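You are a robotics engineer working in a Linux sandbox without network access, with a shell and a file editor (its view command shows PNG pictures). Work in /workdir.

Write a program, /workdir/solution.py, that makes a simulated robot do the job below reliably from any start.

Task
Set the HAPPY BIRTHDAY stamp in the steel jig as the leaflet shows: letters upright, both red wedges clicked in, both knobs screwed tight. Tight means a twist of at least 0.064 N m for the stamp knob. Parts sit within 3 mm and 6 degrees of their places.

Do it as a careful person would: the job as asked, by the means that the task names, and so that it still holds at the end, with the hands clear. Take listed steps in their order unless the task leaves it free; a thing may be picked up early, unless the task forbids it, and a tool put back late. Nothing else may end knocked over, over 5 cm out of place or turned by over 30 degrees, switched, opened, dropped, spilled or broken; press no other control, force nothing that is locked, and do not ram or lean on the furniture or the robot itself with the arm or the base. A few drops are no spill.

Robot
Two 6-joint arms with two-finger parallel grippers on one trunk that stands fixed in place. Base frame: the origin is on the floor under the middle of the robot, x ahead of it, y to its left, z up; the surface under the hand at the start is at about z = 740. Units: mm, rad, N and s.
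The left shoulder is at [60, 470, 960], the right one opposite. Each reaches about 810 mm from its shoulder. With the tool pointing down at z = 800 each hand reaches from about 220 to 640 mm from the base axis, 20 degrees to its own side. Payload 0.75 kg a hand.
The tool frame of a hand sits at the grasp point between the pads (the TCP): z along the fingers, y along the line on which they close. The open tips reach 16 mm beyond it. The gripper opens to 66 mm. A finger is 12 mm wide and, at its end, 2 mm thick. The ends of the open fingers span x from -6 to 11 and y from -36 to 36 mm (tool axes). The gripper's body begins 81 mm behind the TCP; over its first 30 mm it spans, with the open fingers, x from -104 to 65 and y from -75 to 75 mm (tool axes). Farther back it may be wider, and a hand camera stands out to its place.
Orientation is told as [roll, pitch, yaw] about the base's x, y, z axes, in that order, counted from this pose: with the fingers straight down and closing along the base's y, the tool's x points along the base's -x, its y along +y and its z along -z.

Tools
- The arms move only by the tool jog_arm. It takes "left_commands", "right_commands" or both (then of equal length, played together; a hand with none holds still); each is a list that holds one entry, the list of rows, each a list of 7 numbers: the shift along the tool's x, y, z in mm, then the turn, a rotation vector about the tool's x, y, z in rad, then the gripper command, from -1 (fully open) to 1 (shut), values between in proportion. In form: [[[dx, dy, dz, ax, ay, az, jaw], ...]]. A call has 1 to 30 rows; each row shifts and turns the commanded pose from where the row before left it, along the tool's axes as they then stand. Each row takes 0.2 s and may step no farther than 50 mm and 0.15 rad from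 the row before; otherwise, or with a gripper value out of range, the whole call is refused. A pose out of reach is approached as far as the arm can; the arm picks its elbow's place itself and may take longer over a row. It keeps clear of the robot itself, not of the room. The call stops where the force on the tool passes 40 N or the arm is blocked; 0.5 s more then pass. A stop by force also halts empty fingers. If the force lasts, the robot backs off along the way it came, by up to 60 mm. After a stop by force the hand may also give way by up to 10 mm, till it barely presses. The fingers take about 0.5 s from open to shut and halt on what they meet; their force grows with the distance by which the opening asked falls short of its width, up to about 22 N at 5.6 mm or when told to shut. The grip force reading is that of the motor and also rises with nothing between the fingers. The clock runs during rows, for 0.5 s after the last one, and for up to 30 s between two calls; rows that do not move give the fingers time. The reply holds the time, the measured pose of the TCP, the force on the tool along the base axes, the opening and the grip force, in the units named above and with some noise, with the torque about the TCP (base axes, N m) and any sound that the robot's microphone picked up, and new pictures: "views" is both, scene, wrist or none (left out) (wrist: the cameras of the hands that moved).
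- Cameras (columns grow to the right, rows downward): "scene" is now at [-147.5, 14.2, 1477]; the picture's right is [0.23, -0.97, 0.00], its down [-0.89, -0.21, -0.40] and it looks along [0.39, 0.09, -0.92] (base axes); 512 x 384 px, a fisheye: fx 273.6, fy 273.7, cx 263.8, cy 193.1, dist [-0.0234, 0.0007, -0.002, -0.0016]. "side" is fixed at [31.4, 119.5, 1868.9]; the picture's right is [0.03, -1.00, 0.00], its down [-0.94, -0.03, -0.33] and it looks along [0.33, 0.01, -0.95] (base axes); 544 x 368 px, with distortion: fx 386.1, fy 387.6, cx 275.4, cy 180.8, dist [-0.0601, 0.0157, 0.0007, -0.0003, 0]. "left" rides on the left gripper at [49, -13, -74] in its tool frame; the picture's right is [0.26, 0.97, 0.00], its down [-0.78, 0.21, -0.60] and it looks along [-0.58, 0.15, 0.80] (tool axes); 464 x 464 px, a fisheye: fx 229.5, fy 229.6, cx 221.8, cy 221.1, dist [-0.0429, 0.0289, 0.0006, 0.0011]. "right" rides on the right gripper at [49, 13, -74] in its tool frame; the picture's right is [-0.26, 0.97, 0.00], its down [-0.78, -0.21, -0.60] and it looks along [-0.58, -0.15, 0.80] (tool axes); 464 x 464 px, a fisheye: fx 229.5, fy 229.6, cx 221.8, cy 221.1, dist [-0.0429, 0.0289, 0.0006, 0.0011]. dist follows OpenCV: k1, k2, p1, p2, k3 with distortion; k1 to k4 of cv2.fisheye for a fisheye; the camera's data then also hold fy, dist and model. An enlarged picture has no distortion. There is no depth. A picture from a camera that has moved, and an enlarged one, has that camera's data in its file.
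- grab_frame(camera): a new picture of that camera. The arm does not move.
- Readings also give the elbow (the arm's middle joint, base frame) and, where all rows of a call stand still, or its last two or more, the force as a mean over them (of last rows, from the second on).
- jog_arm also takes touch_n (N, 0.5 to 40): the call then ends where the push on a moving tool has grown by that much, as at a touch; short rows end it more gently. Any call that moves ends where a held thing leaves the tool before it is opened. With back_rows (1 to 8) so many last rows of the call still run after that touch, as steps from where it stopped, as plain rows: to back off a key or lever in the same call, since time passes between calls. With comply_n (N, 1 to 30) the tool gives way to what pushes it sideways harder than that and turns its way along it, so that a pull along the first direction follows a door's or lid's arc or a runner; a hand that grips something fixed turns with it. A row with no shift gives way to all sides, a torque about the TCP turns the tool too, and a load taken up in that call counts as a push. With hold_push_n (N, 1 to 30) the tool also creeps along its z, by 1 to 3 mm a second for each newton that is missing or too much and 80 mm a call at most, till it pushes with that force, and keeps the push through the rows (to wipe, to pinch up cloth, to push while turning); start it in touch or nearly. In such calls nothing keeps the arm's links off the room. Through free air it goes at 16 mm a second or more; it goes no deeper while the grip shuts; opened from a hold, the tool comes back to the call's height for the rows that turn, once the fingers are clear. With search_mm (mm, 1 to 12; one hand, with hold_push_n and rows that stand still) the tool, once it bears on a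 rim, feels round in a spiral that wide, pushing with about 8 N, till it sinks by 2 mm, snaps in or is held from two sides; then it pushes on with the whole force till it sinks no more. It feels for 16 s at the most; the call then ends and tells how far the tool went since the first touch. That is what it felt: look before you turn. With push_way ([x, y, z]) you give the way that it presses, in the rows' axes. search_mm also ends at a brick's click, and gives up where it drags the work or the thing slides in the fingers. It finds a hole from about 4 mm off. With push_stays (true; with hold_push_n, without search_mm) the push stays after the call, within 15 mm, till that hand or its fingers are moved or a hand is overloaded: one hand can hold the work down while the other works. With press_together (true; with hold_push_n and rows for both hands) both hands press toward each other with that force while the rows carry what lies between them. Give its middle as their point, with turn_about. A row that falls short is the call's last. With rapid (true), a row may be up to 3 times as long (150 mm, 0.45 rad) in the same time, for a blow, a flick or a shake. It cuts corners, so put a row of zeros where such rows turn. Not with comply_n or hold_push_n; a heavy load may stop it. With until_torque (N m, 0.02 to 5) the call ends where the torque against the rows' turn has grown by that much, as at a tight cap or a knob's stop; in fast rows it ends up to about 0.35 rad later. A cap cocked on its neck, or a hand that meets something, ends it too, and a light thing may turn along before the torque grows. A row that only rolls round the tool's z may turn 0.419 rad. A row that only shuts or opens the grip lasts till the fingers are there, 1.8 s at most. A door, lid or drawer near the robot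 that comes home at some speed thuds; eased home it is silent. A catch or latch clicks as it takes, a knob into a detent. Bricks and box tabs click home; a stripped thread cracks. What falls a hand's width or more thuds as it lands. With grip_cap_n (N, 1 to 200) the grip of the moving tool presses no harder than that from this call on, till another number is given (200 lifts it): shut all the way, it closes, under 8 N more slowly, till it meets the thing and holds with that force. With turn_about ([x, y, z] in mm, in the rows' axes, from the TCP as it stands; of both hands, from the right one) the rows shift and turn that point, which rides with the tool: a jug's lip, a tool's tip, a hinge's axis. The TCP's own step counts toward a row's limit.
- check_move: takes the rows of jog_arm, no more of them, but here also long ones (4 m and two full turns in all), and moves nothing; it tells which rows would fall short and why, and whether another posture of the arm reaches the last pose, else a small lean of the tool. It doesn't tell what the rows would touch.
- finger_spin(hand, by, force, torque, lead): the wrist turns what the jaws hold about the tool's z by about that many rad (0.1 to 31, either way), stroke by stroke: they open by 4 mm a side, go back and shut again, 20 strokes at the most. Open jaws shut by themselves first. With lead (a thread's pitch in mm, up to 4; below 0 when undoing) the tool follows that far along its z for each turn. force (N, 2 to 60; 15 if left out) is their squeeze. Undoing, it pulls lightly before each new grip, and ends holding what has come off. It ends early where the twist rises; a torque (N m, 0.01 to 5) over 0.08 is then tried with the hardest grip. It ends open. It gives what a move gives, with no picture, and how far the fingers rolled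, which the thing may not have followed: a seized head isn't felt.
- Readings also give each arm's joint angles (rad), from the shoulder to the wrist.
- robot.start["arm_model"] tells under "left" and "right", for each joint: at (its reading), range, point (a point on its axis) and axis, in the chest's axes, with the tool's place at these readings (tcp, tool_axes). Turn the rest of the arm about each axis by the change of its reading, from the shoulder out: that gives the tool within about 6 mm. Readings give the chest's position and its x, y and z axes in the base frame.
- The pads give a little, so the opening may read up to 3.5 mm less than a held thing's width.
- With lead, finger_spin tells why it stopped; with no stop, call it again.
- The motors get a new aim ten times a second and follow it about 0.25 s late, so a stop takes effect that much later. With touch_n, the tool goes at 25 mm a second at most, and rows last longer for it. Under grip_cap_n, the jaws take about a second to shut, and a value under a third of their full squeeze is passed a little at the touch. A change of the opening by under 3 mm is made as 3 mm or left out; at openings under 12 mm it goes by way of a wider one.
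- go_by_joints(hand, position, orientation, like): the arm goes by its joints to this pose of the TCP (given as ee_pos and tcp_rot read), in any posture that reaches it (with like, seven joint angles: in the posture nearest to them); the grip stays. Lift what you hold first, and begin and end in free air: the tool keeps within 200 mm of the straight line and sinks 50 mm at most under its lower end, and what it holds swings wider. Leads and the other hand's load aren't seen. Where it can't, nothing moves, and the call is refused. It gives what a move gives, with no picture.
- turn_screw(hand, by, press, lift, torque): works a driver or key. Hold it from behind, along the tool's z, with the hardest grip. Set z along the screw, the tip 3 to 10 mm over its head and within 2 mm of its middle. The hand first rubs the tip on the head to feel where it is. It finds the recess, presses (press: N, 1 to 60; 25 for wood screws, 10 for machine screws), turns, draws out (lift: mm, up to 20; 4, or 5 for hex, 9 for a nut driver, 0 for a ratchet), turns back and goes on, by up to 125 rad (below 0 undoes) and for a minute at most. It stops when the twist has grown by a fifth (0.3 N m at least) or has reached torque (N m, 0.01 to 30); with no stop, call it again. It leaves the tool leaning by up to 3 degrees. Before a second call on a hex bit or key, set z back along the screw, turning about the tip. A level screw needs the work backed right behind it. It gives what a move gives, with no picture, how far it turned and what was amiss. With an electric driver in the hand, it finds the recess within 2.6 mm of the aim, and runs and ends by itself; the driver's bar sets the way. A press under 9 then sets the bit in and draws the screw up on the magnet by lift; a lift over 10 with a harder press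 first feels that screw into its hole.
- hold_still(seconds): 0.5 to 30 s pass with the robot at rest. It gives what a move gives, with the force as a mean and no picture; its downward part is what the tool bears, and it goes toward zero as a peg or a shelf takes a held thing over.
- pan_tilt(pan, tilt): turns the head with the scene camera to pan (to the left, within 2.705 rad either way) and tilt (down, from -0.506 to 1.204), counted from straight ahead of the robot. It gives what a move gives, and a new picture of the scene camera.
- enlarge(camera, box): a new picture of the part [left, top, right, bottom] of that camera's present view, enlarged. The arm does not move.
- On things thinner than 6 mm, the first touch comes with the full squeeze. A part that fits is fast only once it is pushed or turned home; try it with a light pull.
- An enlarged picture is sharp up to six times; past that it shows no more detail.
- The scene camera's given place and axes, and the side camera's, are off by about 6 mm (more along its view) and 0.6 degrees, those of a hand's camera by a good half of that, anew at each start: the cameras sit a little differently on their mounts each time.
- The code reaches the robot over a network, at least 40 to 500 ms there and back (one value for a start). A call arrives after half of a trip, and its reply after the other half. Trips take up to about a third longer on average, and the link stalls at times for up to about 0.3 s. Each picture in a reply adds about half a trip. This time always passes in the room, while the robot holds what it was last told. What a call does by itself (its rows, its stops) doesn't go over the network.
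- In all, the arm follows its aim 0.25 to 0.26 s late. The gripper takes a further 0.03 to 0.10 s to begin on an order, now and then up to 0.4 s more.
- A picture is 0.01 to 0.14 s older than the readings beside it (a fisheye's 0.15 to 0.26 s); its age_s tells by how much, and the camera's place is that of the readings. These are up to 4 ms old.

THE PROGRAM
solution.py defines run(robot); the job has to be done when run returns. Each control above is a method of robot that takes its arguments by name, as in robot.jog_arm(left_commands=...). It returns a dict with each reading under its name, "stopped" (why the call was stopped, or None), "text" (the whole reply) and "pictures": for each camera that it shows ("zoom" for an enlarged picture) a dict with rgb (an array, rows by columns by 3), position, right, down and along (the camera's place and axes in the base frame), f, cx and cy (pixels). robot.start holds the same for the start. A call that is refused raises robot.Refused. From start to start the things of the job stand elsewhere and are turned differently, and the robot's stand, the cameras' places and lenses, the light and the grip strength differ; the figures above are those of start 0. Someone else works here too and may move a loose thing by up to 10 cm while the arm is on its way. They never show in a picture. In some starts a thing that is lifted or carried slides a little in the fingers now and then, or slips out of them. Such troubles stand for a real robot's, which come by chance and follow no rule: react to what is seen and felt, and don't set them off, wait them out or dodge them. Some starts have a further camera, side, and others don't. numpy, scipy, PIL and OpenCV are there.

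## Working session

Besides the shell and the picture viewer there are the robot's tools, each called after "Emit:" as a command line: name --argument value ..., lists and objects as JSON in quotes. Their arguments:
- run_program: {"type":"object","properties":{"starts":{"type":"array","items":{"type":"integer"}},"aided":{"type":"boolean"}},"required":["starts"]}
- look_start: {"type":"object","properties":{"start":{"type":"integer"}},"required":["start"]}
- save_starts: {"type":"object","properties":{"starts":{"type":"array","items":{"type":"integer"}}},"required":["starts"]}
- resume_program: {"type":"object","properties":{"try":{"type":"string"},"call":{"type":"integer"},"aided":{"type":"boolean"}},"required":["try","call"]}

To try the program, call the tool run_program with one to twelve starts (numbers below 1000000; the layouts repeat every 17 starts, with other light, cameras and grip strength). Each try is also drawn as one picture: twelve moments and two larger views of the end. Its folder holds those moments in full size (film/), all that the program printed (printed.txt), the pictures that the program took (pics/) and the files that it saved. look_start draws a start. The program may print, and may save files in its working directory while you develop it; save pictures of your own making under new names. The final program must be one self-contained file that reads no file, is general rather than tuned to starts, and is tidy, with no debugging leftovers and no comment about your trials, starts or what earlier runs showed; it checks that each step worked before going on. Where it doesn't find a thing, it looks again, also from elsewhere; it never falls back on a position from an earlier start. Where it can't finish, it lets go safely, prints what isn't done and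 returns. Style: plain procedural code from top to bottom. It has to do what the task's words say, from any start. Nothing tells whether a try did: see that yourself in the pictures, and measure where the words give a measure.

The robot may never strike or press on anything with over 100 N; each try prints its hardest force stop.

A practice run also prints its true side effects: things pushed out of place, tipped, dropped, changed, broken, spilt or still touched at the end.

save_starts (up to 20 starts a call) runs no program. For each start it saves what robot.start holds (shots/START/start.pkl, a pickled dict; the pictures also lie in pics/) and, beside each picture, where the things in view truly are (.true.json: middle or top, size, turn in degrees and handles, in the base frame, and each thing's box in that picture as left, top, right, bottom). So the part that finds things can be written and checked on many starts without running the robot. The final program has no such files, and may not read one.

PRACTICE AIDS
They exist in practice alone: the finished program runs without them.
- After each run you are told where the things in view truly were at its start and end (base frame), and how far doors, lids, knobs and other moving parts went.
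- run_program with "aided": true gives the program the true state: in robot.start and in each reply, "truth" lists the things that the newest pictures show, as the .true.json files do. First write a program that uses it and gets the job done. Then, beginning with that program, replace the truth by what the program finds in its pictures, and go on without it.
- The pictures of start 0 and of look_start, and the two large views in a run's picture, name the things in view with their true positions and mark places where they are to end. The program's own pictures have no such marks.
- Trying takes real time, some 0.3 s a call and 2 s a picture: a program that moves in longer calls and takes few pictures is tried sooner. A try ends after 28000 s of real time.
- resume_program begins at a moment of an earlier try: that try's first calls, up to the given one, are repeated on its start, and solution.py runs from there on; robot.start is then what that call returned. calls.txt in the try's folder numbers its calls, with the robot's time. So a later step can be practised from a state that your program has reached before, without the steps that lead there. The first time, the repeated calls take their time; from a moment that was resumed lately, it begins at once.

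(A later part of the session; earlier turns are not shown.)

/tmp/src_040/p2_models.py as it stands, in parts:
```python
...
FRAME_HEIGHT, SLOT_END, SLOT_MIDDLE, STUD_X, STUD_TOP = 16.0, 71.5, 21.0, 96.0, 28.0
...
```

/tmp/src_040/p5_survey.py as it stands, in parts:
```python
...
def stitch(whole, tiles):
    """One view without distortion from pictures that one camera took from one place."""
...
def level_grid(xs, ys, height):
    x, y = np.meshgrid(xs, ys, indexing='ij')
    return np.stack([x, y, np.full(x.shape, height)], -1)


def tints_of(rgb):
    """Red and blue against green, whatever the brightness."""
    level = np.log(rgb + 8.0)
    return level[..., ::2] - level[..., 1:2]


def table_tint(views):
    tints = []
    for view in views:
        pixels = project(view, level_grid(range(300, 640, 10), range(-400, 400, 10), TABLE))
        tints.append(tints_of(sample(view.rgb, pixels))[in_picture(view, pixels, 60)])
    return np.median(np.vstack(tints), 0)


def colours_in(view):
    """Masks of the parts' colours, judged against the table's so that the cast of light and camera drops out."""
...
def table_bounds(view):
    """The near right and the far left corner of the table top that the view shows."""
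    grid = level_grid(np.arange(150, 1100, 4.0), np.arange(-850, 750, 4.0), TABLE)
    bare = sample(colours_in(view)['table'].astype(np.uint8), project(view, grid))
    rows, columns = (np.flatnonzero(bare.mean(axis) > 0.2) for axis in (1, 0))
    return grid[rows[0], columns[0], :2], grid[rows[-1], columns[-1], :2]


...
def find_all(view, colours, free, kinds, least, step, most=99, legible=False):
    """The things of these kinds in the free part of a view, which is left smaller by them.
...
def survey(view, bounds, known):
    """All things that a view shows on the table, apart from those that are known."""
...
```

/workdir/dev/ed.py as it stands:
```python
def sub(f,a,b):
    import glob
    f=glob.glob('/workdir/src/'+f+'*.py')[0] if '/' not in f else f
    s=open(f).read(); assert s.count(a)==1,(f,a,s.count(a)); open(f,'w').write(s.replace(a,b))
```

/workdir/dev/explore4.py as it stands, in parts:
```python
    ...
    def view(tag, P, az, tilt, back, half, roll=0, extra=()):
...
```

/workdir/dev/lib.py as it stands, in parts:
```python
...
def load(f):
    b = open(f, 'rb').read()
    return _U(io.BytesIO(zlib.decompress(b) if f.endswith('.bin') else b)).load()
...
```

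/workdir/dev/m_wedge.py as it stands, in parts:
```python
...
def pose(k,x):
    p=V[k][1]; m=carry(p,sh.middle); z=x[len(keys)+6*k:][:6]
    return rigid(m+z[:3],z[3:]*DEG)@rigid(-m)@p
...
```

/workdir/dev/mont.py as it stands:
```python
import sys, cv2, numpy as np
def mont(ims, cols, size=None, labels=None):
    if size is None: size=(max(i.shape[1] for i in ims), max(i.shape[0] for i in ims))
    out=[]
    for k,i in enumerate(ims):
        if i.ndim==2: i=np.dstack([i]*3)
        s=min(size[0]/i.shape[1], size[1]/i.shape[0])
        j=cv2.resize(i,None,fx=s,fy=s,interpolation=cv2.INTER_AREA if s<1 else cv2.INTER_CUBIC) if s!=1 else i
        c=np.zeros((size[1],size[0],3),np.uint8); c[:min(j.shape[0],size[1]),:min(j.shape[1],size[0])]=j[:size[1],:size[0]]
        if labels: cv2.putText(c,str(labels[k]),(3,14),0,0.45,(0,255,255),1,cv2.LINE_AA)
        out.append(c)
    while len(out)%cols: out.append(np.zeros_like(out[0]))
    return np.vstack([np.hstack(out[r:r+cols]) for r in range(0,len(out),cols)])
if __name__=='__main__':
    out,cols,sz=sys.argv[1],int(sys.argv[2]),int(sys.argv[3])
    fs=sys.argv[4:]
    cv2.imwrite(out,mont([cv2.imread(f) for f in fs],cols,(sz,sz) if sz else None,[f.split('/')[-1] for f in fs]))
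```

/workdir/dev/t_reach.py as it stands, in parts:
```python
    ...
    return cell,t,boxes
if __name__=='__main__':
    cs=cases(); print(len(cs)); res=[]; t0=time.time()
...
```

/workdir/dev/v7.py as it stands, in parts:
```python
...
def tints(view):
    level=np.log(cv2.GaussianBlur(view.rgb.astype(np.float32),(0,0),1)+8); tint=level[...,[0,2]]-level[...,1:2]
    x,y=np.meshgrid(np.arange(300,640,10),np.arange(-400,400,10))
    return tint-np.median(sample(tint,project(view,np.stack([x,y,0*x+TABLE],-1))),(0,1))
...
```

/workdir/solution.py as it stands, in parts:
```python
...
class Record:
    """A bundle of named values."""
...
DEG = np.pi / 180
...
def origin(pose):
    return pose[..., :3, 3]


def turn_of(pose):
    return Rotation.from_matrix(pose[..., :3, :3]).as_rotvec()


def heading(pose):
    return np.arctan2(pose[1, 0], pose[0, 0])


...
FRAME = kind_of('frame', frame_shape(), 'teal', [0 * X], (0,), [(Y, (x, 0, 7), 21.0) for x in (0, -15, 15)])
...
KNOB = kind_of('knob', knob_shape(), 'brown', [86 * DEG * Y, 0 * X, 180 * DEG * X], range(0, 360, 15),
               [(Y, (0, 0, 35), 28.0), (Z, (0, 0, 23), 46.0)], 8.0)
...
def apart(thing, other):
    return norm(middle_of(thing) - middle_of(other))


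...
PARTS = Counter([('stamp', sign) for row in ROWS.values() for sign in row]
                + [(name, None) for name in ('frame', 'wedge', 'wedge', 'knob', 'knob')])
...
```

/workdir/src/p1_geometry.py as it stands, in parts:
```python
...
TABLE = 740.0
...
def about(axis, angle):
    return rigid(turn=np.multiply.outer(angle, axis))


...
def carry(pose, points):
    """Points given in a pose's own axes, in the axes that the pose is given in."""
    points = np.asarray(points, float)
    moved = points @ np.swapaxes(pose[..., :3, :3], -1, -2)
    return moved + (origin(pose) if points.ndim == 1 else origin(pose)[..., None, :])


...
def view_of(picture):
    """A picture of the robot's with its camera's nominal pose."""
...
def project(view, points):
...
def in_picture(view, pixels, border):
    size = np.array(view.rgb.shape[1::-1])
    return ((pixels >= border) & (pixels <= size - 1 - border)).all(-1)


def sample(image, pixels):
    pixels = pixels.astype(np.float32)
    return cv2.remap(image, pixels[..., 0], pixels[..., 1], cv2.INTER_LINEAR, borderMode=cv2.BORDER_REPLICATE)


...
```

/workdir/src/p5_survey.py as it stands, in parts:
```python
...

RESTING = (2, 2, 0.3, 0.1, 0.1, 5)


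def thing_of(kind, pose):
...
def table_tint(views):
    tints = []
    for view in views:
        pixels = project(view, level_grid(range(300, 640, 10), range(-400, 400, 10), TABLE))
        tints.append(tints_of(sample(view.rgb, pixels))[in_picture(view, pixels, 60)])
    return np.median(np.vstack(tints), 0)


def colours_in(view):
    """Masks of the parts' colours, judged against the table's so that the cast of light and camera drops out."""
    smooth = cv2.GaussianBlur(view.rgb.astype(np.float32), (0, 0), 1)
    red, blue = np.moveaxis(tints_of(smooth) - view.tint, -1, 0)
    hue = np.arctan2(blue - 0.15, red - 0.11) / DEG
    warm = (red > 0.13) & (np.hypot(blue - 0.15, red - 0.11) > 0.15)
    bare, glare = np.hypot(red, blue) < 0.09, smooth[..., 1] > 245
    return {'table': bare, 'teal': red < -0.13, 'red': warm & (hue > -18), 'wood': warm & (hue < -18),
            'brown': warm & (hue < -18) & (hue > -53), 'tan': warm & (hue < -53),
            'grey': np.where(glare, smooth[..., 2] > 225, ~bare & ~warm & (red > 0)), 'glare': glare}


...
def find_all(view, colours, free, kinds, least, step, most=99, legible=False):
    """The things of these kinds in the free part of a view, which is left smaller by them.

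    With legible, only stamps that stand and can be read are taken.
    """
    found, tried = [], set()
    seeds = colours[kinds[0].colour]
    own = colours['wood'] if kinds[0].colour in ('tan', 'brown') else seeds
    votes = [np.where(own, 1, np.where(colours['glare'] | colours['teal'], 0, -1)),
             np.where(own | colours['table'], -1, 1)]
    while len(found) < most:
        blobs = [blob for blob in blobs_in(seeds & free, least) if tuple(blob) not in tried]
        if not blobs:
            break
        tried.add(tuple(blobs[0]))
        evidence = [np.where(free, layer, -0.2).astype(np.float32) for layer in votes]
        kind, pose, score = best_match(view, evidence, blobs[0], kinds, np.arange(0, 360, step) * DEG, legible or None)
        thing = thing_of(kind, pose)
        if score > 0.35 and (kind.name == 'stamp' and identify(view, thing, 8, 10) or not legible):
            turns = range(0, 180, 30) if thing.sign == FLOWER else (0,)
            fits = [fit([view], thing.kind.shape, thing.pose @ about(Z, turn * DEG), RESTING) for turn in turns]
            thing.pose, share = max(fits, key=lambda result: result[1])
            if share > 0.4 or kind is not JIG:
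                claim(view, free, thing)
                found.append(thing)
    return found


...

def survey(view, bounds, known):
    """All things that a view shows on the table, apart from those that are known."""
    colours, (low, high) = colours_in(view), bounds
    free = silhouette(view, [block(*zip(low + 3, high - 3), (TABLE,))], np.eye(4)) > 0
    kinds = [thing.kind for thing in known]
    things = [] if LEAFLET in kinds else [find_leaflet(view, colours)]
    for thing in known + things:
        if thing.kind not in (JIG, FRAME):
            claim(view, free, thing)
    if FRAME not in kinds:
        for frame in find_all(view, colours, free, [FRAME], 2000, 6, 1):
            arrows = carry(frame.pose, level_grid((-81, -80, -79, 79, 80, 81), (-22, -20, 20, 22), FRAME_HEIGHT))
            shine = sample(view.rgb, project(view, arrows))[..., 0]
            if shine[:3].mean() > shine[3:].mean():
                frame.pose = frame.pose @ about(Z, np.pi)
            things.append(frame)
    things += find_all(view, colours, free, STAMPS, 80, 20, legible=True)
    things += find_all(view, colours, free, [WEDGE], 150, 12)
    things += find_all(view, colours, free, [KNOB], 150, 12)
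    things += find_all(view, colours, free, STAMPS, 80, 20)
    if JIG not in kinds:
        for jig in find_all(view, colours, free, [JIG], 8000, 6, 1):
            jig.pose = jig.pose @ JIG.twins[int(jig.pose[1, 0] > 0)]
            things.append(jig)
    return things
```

```bash
cd /workdir && cat runs/047_start257/pics/009_zoom.json; echo; cat runs/047_start257/pics/007_scene.json; echo; cat > dev/pv.py <<'E'
exec(open('dev/lib.py').read())
import json, os, re
def pic(f):
    d = json.load(open(f[:-4] + '.json')); d['rgb'] = cv2.imread(f)[..., ::-1].copy(); return d
def num(f): return int(os.path.basename(f).split('_')[0])
def head_views(run):
    fs = sorted(glob.glob(run + '/pics/*.png'), key=num); byn = {num(f): f for f in fs}
    for f in fs:
        n = num(f)
        if f.endswith('scene.png') and all(byn.get(n + k, '').endswith('zoom.png') for k in range(1, 7)):
            v = stitch(view_of(pic(f)), [view_of(pic(byn[n + k])) for k in range(1, 7)])
            v.tint = table_tint([v]); yield n, v
E
python3 - <<'E'
exec(open('dev/pv.py').read())
n,v=next(head_views('runs/047_start257'))
c=colours_in(v); b=table_bounds(v); print(b, v.tint)
th=survey(v,b,[]); print([(t.kind.name,t.sign) for t in th])
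im=v.rgb[...,::-1].copy(); m=im.copy(); m[c['teal']]=(255,0,0); m[c['table']]=(0,128,0); m[c['grey']]=(0,0,255)
cv2.imwrite('/tmp/a.png',np.vstack([im[400:900,300:1500],m[400:900,300:1500]]))
E
```

```text
{"position": [-126.1, 0.1, 1497.8], "right": [0.0014, -1.0, 0.0], "down": [-0.7643, -0.0011, -0.6449], "along": [0.6449, 0.0009, -0.7643], "f": 1117.6, "cx": 199.1, "cy": 78.7, "age_s": 0.187}
{"position": [-126.1, 0.1, 1497.8], "right": [0.0014, -1.0, 0.0], "down": [-0.7643, -0.0011, -0.6449], "along": [0.6449, 0.0009, -0.7643], "f": 273.6, "cx": 263.8, "cy": 193.1, "fy": 273.7, "dist": [-0.0234, 0.0007, -0.002, -0.0016], "model": "fisheye", "age_s": 0.195}
(array([ 226., -654.]), array([926., 570.])) [-0.15 -0.15]
[('leaflet', None), ('stamp', '*'), ('stamp', '*'), ('stamp', 'H'), ('stamp', 'R'), ('stamp', 'P'), ('stamp', 'K'), ('stamp', 'Y'), ('stamp', 'H'), ('stamp', 'L'), ('stamp', 'A'), ('stamp', 'T'), ('stamp', 'D'), ('stamp', 'A'), ('stamp', 'Y'), ('stamp', 'I'), ('stamp', 'P'), ('stamp', 'B'), ('stamp', 'E'), ('wedge', None), ('wedge', None), ('knob', None), ('knob', None), ('jig', None)]
```

View /tmp/a.png

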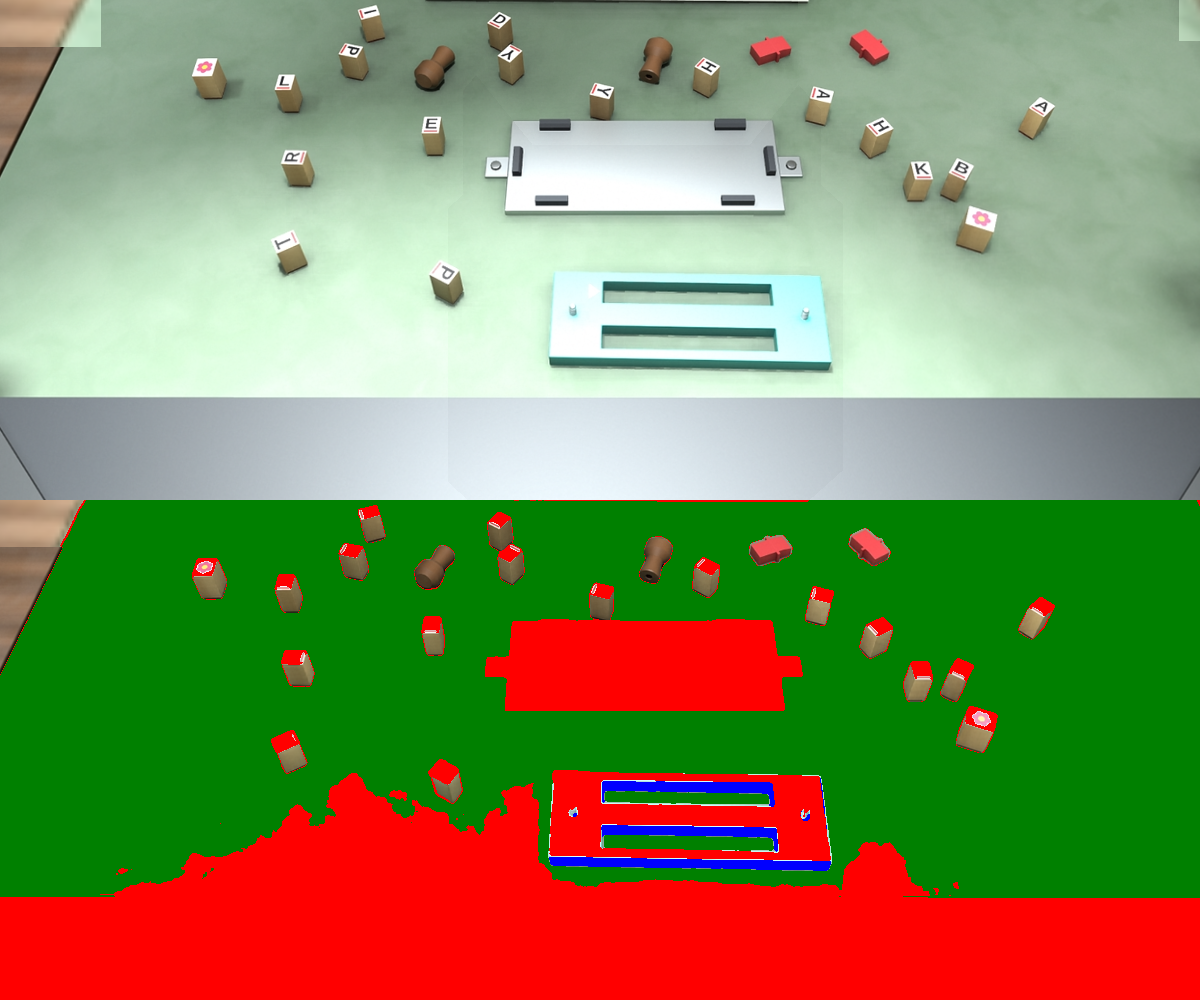

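```bash
cd /workdir && python3 - <<'E'
exec(open('dev/pv.py').read())
r='runs/047_start257/pics/'
ks=[110,114,116,118,122,124,127,132,135,141,143]
ims=[cv2.resize(cv2.imread(r+f'{k}_zoom.png'),(380,380)) for k in ks]
cv2.imwrite('/tmp/a.png',mont(ims,4))
n,v=next(head_views('runs/047_start257'))
for name,p in dict(frameL=(880,690),frameM=(990,715),frameR=(1100,690),arrow=(893,690),jig=(940,580),jig2=(850,595),table=(800,760),table2=(940,640),robot=(900,850)).items():
    px=cv2.GaussianBlur(v.rgb.astype(np.float32),(0,0),1)[p[1],p[0]]; print(name,px,tints_of(px)-v.tint)
E
```

```text
frameL [229.99 254.77 254.78] [0.05 0.15]
frameM [230.55 254.74 254.7 ] [0.05 0.15]
frameR [185.54 254.82 254.86] [-0.16  0.15]
arrow [254.58 254.8  254.71] [0.15 0.14]
jig [247.12 254.68 254.8 ] [0.12 0.15]
jig2 [186.74 192.64 198.01] [0.12 0.17]
table [231.95 254.96 234.52] [0.06 0.06]
table2 [206.91 241.36 208.92] [0.   0.01]
robot [226.67 237.92 244.74] [0.1  0.17]
```

View /tmp/a.png

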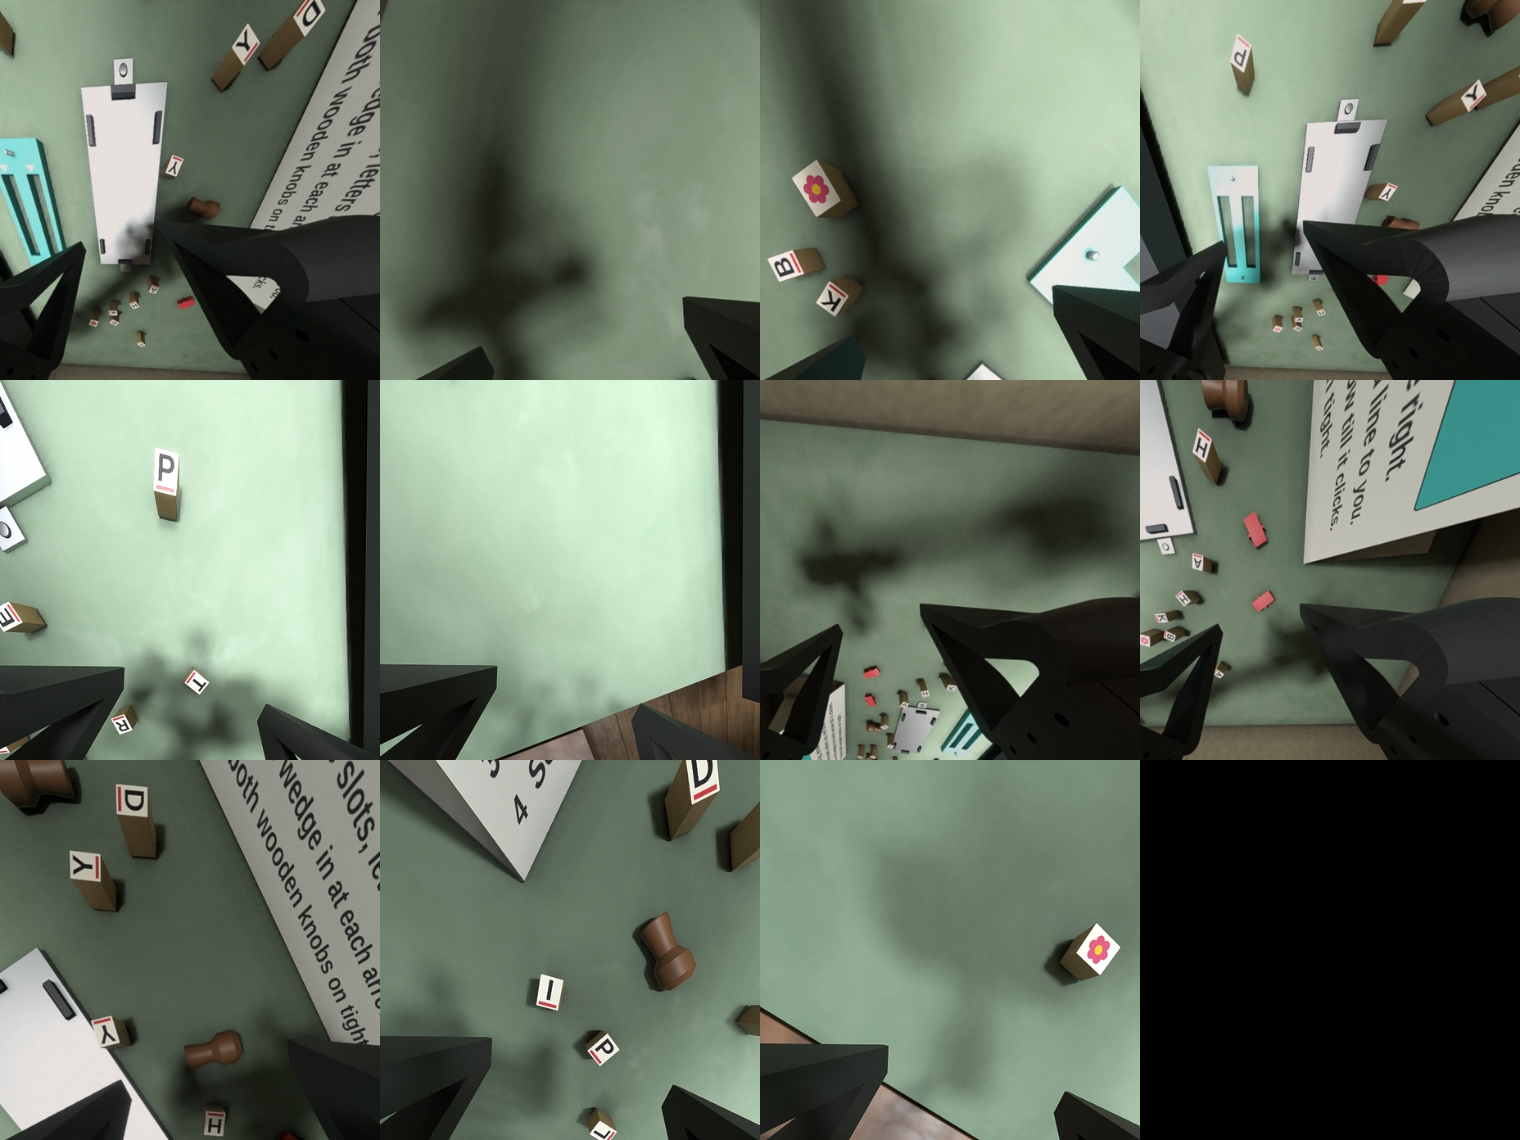

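Emit:
save_starts --starts '[274,291,308,325,342,359,376,393,410,427,444,461,478,495,512,529,546,563,580,597]'

```text
shots/274: start.pkl, pics/000_scene.true.json, pics/000_right.true.json, pics/000_left.true.json, pics/000_side.true.json
shots/291: start.pkl, pics/000_scene.true.json, pics/000_right.true.json, pics/000_left.true.json, pics/000_side.true.json
shots/308: start.pkl, pics/000_scene.true.json, pics/000_right.true.json, pics/000_left.true.json, pics/000_side.true.json
shots/325: start.pkl, pics/000_scene.true.json, pics/000_right.true.json, pics/000_left.true.json, pics/000_side.true.json
shots/342: start.pkl, pics/000_scene.true.json, pics/000_right.true.json, pics/000_left.true.json, pics/000_side.true.json
shots/359: start.pkl, pics/000_scene.true.json, pics/000_right.true.json, pics/000_left.true.json, pics/000_side.true.json
shots/376: start.pkl, pics/000_scene.true.json, pics/000_right.true.json, pics/000_left.true.json, pics/000_side.true.json
shots/393: start.pkl, pics/000_scene.true.json, pics/000_right.true.json, pics/000_left.true.json, pics/000_side.true.json
shots/410: start.pkl, pics/000_scene.true.json, pics/000_right.true.json, pics/000_left.true.json, pics/000_side.true.json
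shots/427: start.pkl, pics/000_scene.true.json, pics/000_right.true.json, pics/000_left.true.json, pics/000_side.true.json
shots/444: start.pkl, pics/000_scene.true.json, pics/000_right.true.json, pics/000_left.true.json, pics/000_side.true.json
shots/461: start.pkl, pics/000_scene.true.json, pics/000_right.true.json, pics/000_left.true.json, pics/000_side.true.json
shots/478: start.pkl, pics/000_scene.true.json, pics/000_right.true.json, pics/000_left.true.json, pics/000_side.true.json
shots/495: start.pkl, pics/000_scene.true.json, pics/000_right.true.json, pics/000_left.true.json, pics/000_side.true.json
shots/512: start.pkl, pics/000_scene.true.json, pics/000_right.true.json, pics/000_left.true.json, pics/000_side.true.json
shots/529: start.pkl, pics/000_scene.true.json, pics/000_right.true.json, pics/000_left.true.json, pics/000_side.true.json
shots/546: start.pkl, pics/000_scene.true.json, pics/000_right.true.json, pics/000_left.true.json, pics/000_side.true.json
shots/563: start.pkl, pics/000_scene.true.json, pics/000_right.true.json, pics/000_left.true.json, pics/000_side.true.json
shots/580: start.pkl, pics/000_scene.true.json, pics/000_right.true.json, pics/000_left.true.json, pics/000_side.true.json
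shots/597: start.pkl, pics/000_scene.true.json, pics/000_right.true.json, pics/000_left.true.json, pics/000_side.true.json
```

```bash
cd /workdir && cat > dev/t_glare.py <<'E'
exec(open('dev/pv.py').read())
from multiprocessing import Pool
def f(r):
    try: n,v=next(head_views(r))
    except StopIteration: return None
    g=level_grid(np.arange(240,760,5.),np.arange(-500,450,5.),TABLE); px=sample(v.rgb,project(v,g)).astype(float)
    G=ndimage.median_filter(px[...,1],9); R=ndimage.median_filter(px[...,0],9)
    k=np.unravel_index(ndimage.gaussian_filter(G+R,6).argmax(),G.shape)
    return r,n,(G>245).mean(),(R>245).mean(),G.max(),R.max(),np.median(G),G.min(),g[k][:2],v
rs={}
for r in sorted(glob.glob('runs/0[1-9]*_start*')):
    if os.path.exists(r+'/pics/007_scene.png') or os.path.exists(r+'/pics/006_scene.png') or os.path.exists(r+'/pics/008_scene.png') or os.path.exists(r+'/pics/005_scene.png'): rs[r.split('start')[1]]=r
with Pool(4) as p: out=[o for o in p.map(f,list(rs.values())) if o]
out.sort(key=lambda o:-o[2]-o[4]/1e4)
print(len(out))
for o in out[:14]+out[-3:]: print(o[0],o[1],'%.3f %.3f'%o[2:4],*o[4:9])
os.makedirs('/tmp/hv',exist_ok=True)
for o in out: pickle.dump(vars(o[-1]),open('/tmp/hv/'+o[0].split('start')[1]+'.pkl','wb'))
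E
nproc; time python3 dev/t_glare.py
```

```text
2
140
runs/047_start257 7 0.144 0.015 255.0 255.0 179.0 86.0 [240. 190.]
runs/045_start215 6 0.038 0.010 254.0 253.0 188.0 97.0 [ 755. -210.]
runs/028_start131 5 0.030 0.011 255.0 254.0 167.0 82.0 [410.  10.]
runs/046_start250 5 0.028 0.039 254.0 254.0 183.0 91.0 [ 755. -105.]
runs/032_start155 6 0.020 0.000 255.0 241.0 124.0 58.0 [240. 115.]
runs/027_start114 5 0.020 0.013 255.0 254.0 176.0 84.0 [ 240. -175.]
runs/039_start192 6 0.020 0.020 254.0 254.0 180.0 100.0 [ 755. -185.]
runs/034_start165 5 0.016 0.000 255.0 237.0 143.0 73.0 [240. 185.]
runs/046_start240 6 0.015 0.000 254.0 207.0 135.0 65.0 [ 755. -160.]
runs/028_start121 5 0.014 0.000 255.0 211.0 120.0 55.0 [300.  30.]
runs/025_start104 5 0.014 0.000 252.0 246.0 137.0 65.0 [240. 110.]
runs/039_start189 7 0.014 0.000 255.0 220.0 122.0 55.0 [295.  40.]
runs/040_start199 5 0.008 0.000 253.0 204.0 139.0 68.0 [240.  15.]
runs/032_start148 5 0.007 0.000 253.0 202.0 113.0 53.0 [240.  10.]
runs/028_start130 5 0.000 0.000 170.0 174.0 120.0 59.0 [ 755. -200.]
runs/045_start237 5 0.000 0.000 170.0 160.0 115.0 54.0 [ 240. -150.]
runs/027_start113 5 0.000 0.000 159.0 151.0 105.0 46.0 [ 240. -140.]
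real	1m49.659s
user	3m12.190s
sys	0m17.673s
```

```bash
cd /workdir && cat > dev/t_screen.py <<'E'
exec(open('dev/pv.py').read())
out=[]
for d in glob.glob('shots/*/start.pkl')+['runs/047_start257/x']:
    d=os.path.dirname(d); v=view_of(pic(d+'/pics/000_scene.png'))
    g=level_grid(np.arange(250,600,5.),np.arange(-400,400,5.),TABLE); p=project(v,g); px=sample(v.rgb,p).astype(float); ok=in_picture(v,p,3)
    if ok.mean()<0.3: continue
    out.append((((px[...,1]>248)&ok).sum()/ok.sum(),((px.min(-1)>248)&ok).sum()/ok.sum(),np.median(px[ok][:,1]),ok.mean(),d))
out.sort(reverse=True)
print(len(out))
for o in out[:14]: print('%.3f %.3f %.0f %.2f'%o[:4],o[4], int(re.findall(r'\d+',o[4])[-1])%17)
cv2.imwrite('/tmp/a.png',mont([cv2.putText(cv2.imread(o[4]+'/pics/000_scene.png'),o[4][-6:],(5,20),0,.7,(0,255,255),2) for o in out[:9]],3))
E
python3 dev/t_screen.py
```

```text
42
0.452 0.314 237 1.00 runs/047_start257 2
0.360 0.175 220 1.00 shots/325 2
0.336 0.000 228 1.00 shots/393 2
0.333 0.087 210 1.00 shots/0 0
0.318 0.092 205 1.00 shots/342 2
0.258 0.028 191 1.00 shots/274 2
0.218 0.023 207 1.00 shots/10 10
0.157 0.003 182 1.00 shots/359 2
0.116 0.019 195 1.00 shots/495 2
0.108 0.018 198 1.00 shots/512 2
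0.083 0.009 202 1.00 shots/16 16
0.081 0.013 193 1.00 shots/376 2
0.072 0.012 195 1.00 shots/580 2
0.072 0.000 181 1.00 shots/5 5
```

View /tmp/a.png

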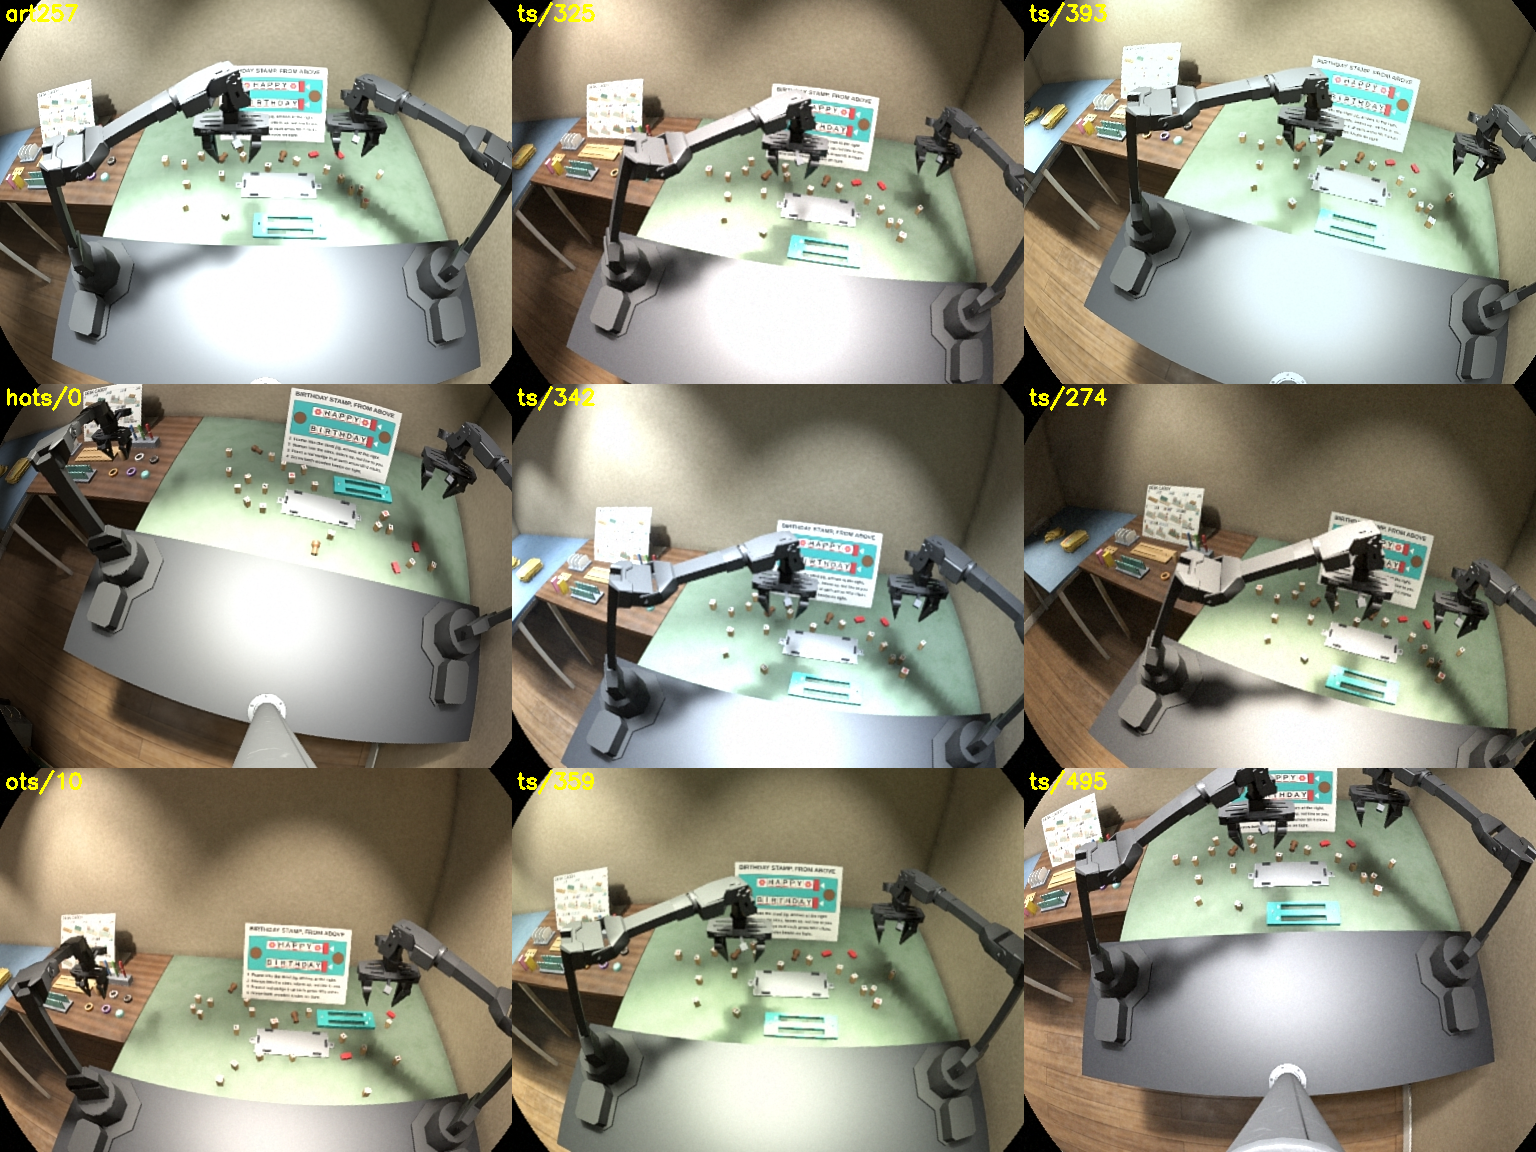

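```bash
cd /workdir && cp solution.py dev/final_046.py && cp -r src /tmp/src_046 && cat dev/ed.py && cat dev/build.sh && cat src/p4_letters.py | sed -n 35,86p && cat > dev/t_gain.py <<'E'
exec(open('dev/pv.py').read())
from multiprocessing import Pool
cv2.setNumThreads(1)
def gained(s,g):
    v=Record(**pickle.load(open(f'/tmp/hv/{s}.pkl','rb')))
    v.rgb=np.clip(v.rgb*float(g),0,255).astype(np.uint8); v.tint=table_tint([v]); return v
def go(s,g):
    v=gained(s,g)
    try: return survey(v,table_bounds(v),[])
    except Exception as e: return repr(e)
def f(a):
    s,gs=a; base=go(s,gs[0]); txt=[]
    for g in gs:
        th=base if g==gs[0] else go(s,g)
        if isinstance(th,str): txt.append(f'{g}: {th}'); continue
        found=Counter((t.kind.name,t.sign) for t in th); lack=list((PARTS+Counter([('jig',None)])-found).elements()); bad=[]
        for t in th:
            c=[b for b in base if b.kind.name==t.kind.name]
            if not c: bad.append('+'+t.kind.name); continue
            b=min(c,key=lambda b:apart(b,t)); d=apart(b,t); a=min(norm(turn_of(inv(b.pose)@t.pose@w)) for w in t.kind.twins)/DEG
            if d>2.5 or (a>6 and t.kind is not KNOB): bad.append(f'{t.kind.name}{t.sign or ""}:{d:.0f}/{a:.0f}')
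        fr=[t for t in th if t.kind is FRAME]
        txt.append(f'{g}: n={len(th)} '+(('F%s %d '%(origin(fr[0].pose)[:2].round(),heading(fr[0].pose)/DEG)) if fr and g==gs[0] else '')+' '.join('-'+n+(q or '') for n,q in lack)+' '+' '.join(bad))
    return f'{s} | '+' | '.join(txt)
if __name__=='__main__':
    gs=[float(x) for x in sys.argv[1].split(',')]
    ss=sys.argv[2:] or sorted(os.path.basename(p)[:-4] for p in glob.glob('/tmp/hv/*.pkl'))
    with Pool(2) as p:
        for t in p.imap(f,[(s,gs) for s in ss]): print(t,flush=True)
E
time python3 dev/t_gain.py 1,1.1,1.25,1.45 257 155 240 121 104 189 131 114 165 215 250
```

```text
def sub(f,a,b):
    import glob
    f=glob.glob('/workdir/src/'+f+'*.py')[0] if '/' not in f else f
    s=open(f).read(); assert s.count(a)==1,(f,a,s.count(a)); open(f,'w').write(s.replace(a,b))
#!/bin/bash
# usage: build.sh [checkpoint.bin [experiment.py]]
cd /workdir
python3 - "$@" <<'P'
import glob,sys,base64
s=''.join(open(f).read() for f in sorted(glob.glob('src/p*.py')))
h=open('dev/hook.py').read().replace("exec(open('/workdir/dev/hook2.py').read())",open('dev/hook2.py').read())
if len(sys.argv)>1: h=h.replace("RESUME = None #RESUME","RESUME = %r"%base64.b64encode(open(sys.argv[1],'rb').read()))
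if len(sys.argv)>2: h+=open(sys.argv[2]).read()
open('solution.py','w').write(s+h)
compile(s+h,'solution.py','exec')
P
    'T': [bar(-5.5, 5.5, 6.1, 8.2), bar(-1.35, 1.35, -4.7, 8.2)],
    'Y': [bar(-1.35, 1.35, -4.7, 0.8), slant(-1.4, 0.6, -5.9, 8.2, 2.8), slant(-1.4, 0.6, 3.1, 8.2, 2.8)],
}
FLOWER = '*'
SIGNS = [*GLYPHS, FLOWER]


def top_pattern(sign):
    """The middle 15 x 19 mm of a stamp's top, a pixel to a mm with y along the rows, centred and normalised."""
    image = np.full((190, 150, 3), 240, np.uint8)
    ring = np.exp(2j * np.pi * np.arange(24) / 24)
    if sign == FLOWER:
        discs = [(petal + 3.1 * ring, (215, 70, 100)) for petal in 4.7 * ring[::4]] + [(2.9 * ring, (245, 190, 70))]
        paints = [(np.c_[disc.real, disc.imag], colour) for disc, colour in discs]
    else:
        paints = [(stroke, (35, 35, 35)) for stroke in GLYPHS[sign]] + [(bar(*np.ravel(RED_LINE)), (200, 50, 55))]
    for polygon, colour in paints:
        cv2.fillPoly(image, [np.rint(np.array(polygon) * 160 + (1192, 1512)).astype(np.int32)], colour, shift=4)
    image = cv2.resize(cv2.GaussianBlur(image.astype(np.float32), (0, 0), 4), (15, 19), interpolation=cv2.INTER_AREA)
    image -= image.mean((0, 1))
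    return image / norm(image)


PATTERNS = {sign: top_pattern(sign) for sign in SIGNS}


def likeness(view, pose, signs, reach):
    """How well each sign matches on a stamp's top, for shifts in y and x of up to reach, a mm apart."""
    x, y = np.meshgrid(np.arange(-2 * reach - 14.5, 2 * reach + 15), np.arange(-2 * reach - 18.5, 2 * reach + 19))
    pixels = project(view, carry(pose, np.stack([x / 2, y / 2, np.full_like(x, STAMP_HEIGHT)], -1)))
    image = cv2.resize(sample(view.rgb, pixels).astype(np.float32), None, fx=0.5, fy=0.5, interpolation=cv2.INTER_AREA)
    return np.array([cv2.matchTemplate(image, PATTERNS[sign], cv2.TM_CCOEFF_NORMED) for sign in signs])


def peak_of(scores):
    """The shift in x and y from the middle of a table of scores to its peak."""
    row, column = np.clip(np.unravel_index(scores.argmax(), scores.shape), 1, len(scores) - 2)
    a, b, c = np.array([scores[row, column - 1:column + 2], scores[row - 1:row + 2, column]]).T
    nudge = np.clip(0.5 * (a - c) / (a - 2 * b + c - 1e-9), -1, 1)
    return np.array([*((column, row) + nudge - len(scores) // 2), 0])


def read_top(view, pose, reach, step):
    """Read a stamp at turns `step` degrees apart: its sign, its pose, the match, and the lead over other readings."""
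    turns = np.arange(0, 360, step) * DEG
    poses = pose @ about(Z, turns)
    scores = np.array([likeness(view, trial, SIGNS, reach) for trial in poses])
    table = scores.max((2, 3))
    turn, sign = np.unravel_index(table.argmax(), table.shape)
    match = table[turn, sign]
    table[(np.cos(turns - turns[turn]) > 0.7) | (SIGNS[sign] == FLOWER), sign] = 0
    return SIGNS[sign], poses[turn] @ rigid(peak_of(scores[turn, sign])), match, match - table.max()
257 | 1.0: n=24 -frame  | 1.1: n=24 -frame leaflet:3/0 | 1.25: n=23 -frame -jig leaflet:7/0 | 1.45: n=24 -stamp* -stampP -frame -knob -knob -jig leaflet:7/0 stamp:75/6 stamp:66/60 stamp:4/90 stamp:56/94 stamp:64/38
155 | 1.0: n=25 F[283. -49.] 88   | 1.1: n=25   | 1.25: n=24 -frame  | 1.45: n=24 -frame 
240 | 1.0: n=25 F[281. -62.] 88   | 1.1: n=25   | 1.25: n=25  leaflet:3/0 | 1.45: n=25  leaflet:7/0
121 | 1.0: n=25 F[295. -69.] 88   | 1.1: n=25   | 1.25: n=25  leaflet:10/0 | 1.45: n=25  leaflet:10/0
104 | 1.0: n=25 F[288. -55.] 89   | 1.1: n=25   | 1.25: n=25  leaflet:4/0 | 1.45: n=24 -frame leaflet:6/0 stampH:1/179
189 | 1.0: n=25 F[292. -68.] 88   | 1.1: n=25   | 1.25: n=25   | 1.45: n=25  leaflet:9/0
131 | 1.0: n=25 F[286. -71.] 109   | 1.1: n=25 -stamp*  | 1.25: n=24 -stamp* -stampR -frame leaflet:4/0 stamp:5/76 | 1.45: n=20 -stamp* -stampP -stampR -frame -wedge -jig leaflet:5/0 stamp:2/88
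114 | 1.0: n=25 F[319. -94.] 110   | 1.1: n=25  frame:3/0 | 1.25: n=25 -stamp* stampH:2/177 | 1.45: n=61 -stamp* -frame -wedge stampH:2/176 knob:360/32 knob:481/86 knob:436/17 knob:340/160 knob:345/143 knob:327/45 knob:416/75 knob:470/18 knob:418/149 knob:403/73 knob:479/64 knob:397/136 knob:430/128 stamp:460/90 stamp:346/103 stamp:228/99 stamp:339/102 stamp:360/95 stamp:324/94 stamp:300/94 stamp:325/100 stamp:282/96 stamp:256/52 stamp:267/108 stamp:288/105 stamp:313/94 stamp:284/12 stamp:201/180 stamp:303/90 stamp:380/108 stamp:72/111 stamp:280/94 stamp:395/107 stamp:358/95 stamp:371/90 stamp:312/144 stamp:294/100 stamp:375/23 stamp:206/91
165 | 1.0: n=25 F[305. -77.] 110   | 1.1: n=25 -stamp*  | 1.25: n=24 -stamp* -frame  | 1.45: n=23 -stamp* -frame -jig leaflet:4/0
215 | 1.0: n=25 F[ 676. -408.] 34   | 1.1: n=25   | 1.25: n=25  leaflet:14/1 stampH:0/180 wedge:16/114 | 1.45: n=17 -stamp* -stampH -stampH -stampA -stampA -stampP -stampP -stampY -stampY -stampB -stampI -stampR -stampT -stampD -wedge -wedge -knob -jig leaflet:22/0 knob:665/6 stamp:479/92 stamp:101/99 stamp:74/107 stamp:9/90 stamp:12/92 stamp:13/90 stamp:12/119 stamp:15/110 stamp:15/111 stamp:13/168 stamp:15/118 stamp:15/104 stamp:16/17
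250 | 1.0: n=25 F[286. -77.] 110   | 1.1: n=24 -stamp* -frame leaflet:3/0 | 1.25: n=23 -stamp* -frame -wedge leaflet:3/0 | 1.45: n=34 -stamp* -stampR -frame -wedge -knob -jig leaflet:4/0 stamp:492/98 stamp:265/103 stamp:279/95 stamp:253/105 stamp:267/86 stamp:274/105 stamp:316/102 stamp:362/117 stamp:323/98 stamp:269/95 stamp:306/60 stamp:69/91 stamp:2/89 stamp:290/0 stamp:345/2
real	4m26.209s
user	8m26.760s
sys	0m1.667s
```

```bash
cd /workdir && python3 - <<'E'
exec(open('dev/ed.py').read())
sub('p5','''        tints.append(tints_of(sample(view.rgb, pixels))[in_picture(view, pixels, 60)])
''','''        rgb = sample(view.rgb, pixels)
        tints.append(tints_of(rgb)[in_picture(view, pixels, 60) & (rgb[..., 1] < GLARE)])
''')
sub('p5','''RESTING = (2, 2, 0.3, 0.1, 0.1, 5)
''','''RESTING = (2, 2, 0.3, 0.1, 0.1, 5)
GLARE = 245
''')
sub('p5','smooth[..., 1] > 245','smooth[..., 1] > GLARE')
sub('p5','''    votes = [np.where(own, 1, np.where(colours['glare'] | colours['teal'], 0, -1)),
''','''    votes = [np.where(own, 1 - 0.4 * colours['glare'], np.where(colours['glare'] | colours['teal'], 0, -1)),
''')
sub('p5','''def survey(view, bounds, known):''','''def arrows_in(view, pose):
    """How much the places of the arrows, on a frame in this pose, stand out in red from the teal round them."""
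    spots = np.array([(80, 0, 0), (78, -10, 0), (78, 10, 0), (87, 0, 0)])
    points = [spots + (0, y, FRAME_HEIGHT) for y in (-SLOT_MIDDLE, SLOT_MIDDLE)]
    red = sample(cv2.GaussianBlur(view.rgb[..., 0], (0, 0), 1), project(view, carry(pose, points))) + 30.0
    return np.maximum(np.log(red[:, 0] / red[:, 1:].max(1)), 0).mean()


def find_frame(view, colours, free):
    """The frame, if the view shows it. Glare may bleach all of it but its walls."""
    near = cv2.dilate((colours['teal'] & free).astype(np.uint8), np.ones((71, 71), np.uint8)) > 0
    teal = colours['teal'] | near & colours['glare'] & colours['grey']
    frames = find_all(view, {**colours, 'teal': teal}, free, [FRAME], 2000, 6, 1)
    for frame in frames:
        frame.pose = max((frame.pose, frame.pose @ about(Z, np.pi)), key=lambda pose: arrows_in(view, pose))
    return frames


def survey(view, bounds, known):''')
sub('p5','''        for frame in find_all(view, colours, free, [FRAME], 2000, 6, 1):
            arrows = carry(frame.pose, level_grid((-81, -80, -79, 79, 80, 81), (-22, -20, 20, 22), FRAME_HEIGHT))
            shine = sample(view.rgb, project(view, arrows))[..., 0]
            if shine[:3].mean() > shine[3:].mean():
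                frame.pose = frame.pose @ about(Z, np.pi)
            things.append(frame)
''','''        things += find_frame(view, colours, free)
''')
E
time python3 dev/t_gain.py 1,1.1,1.25,1.45 257 155 104 131 114 165 215 250
```

```text
257 | 1.0: n=25 F[287. -73.] 89   | 1.1: n=25  leaflet:3/0 | 1.25: n=24 -jig leaflet:7/0 | 1.45: n=22 -stamp* -stampP -stampT -frame leaflet:5/0
155 | 1.0: n=25 F[283. -49.] 88   | 1.1: n=25   | 1.25: n=25  leaflet:8/0 | 1.45: n=25  
104 | 1.0: n=25 F[288. -55.] 89   | 1.1: n=25   | 1.25: n=25  leaflet:4/0 | 1.45: n=25  leaflet:6/0 stampH:1/179
131 | 1.0: n=25 F[286. -71.] 109   | 1.1: n=25 -stamp*  | 1.25: n=25 -stamp* leaflet:4/0 | 1.45: n=20 -stamp* -stampP -stampR -frame -wedge -jig 
114 | 1.0: n=25 F[318. -92.] 110   | 1.1: n=25   | 1.25: n=25 -stamp*  | 1.45: n=25 -stamp* -stampR -frame -wedge leaflet:9/0 knob:982/83 stamp:511/96 stamp:315/14
165 | 1.0: n=25 F[305. -77.] 110   | 1.1: n=25 -stamp*  | 1.25: n=25 -stamp*  | 1.45: n=25 -stamp* leaflet:4/0
215 | 1.0: n=25 F[ 676. -408.] 34   | 1.1: n=25  leaflet:7/0 | 1.25: n=25  leaflet:15/1 stampH:0/179 stampH:0/180 wedge:16/115 | 1.45: Trouble('the leaflet is not found')
250 | 1.0: n=25 F[286. -77.] 110   | 1.1: n=25 -stamp* leaflet:3/0 | 1.25: n=24 -stamp* -wedge leaflet:5/1 | 1.45: n=33 -stamp* -stampR -frame -wedge leaflet:4/0 stamp:475/114 stamp:396/112 stamp:338/113 stamp:270/52 stamp:298/94 stamp:399/106 stamp:288/119 stamp:251/105 stamp:341/109 stamp:266/105 stamp:275/99 stamp:283/26
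real	2m49.595s
user	5m24.135s
sys	0m1.057s
```

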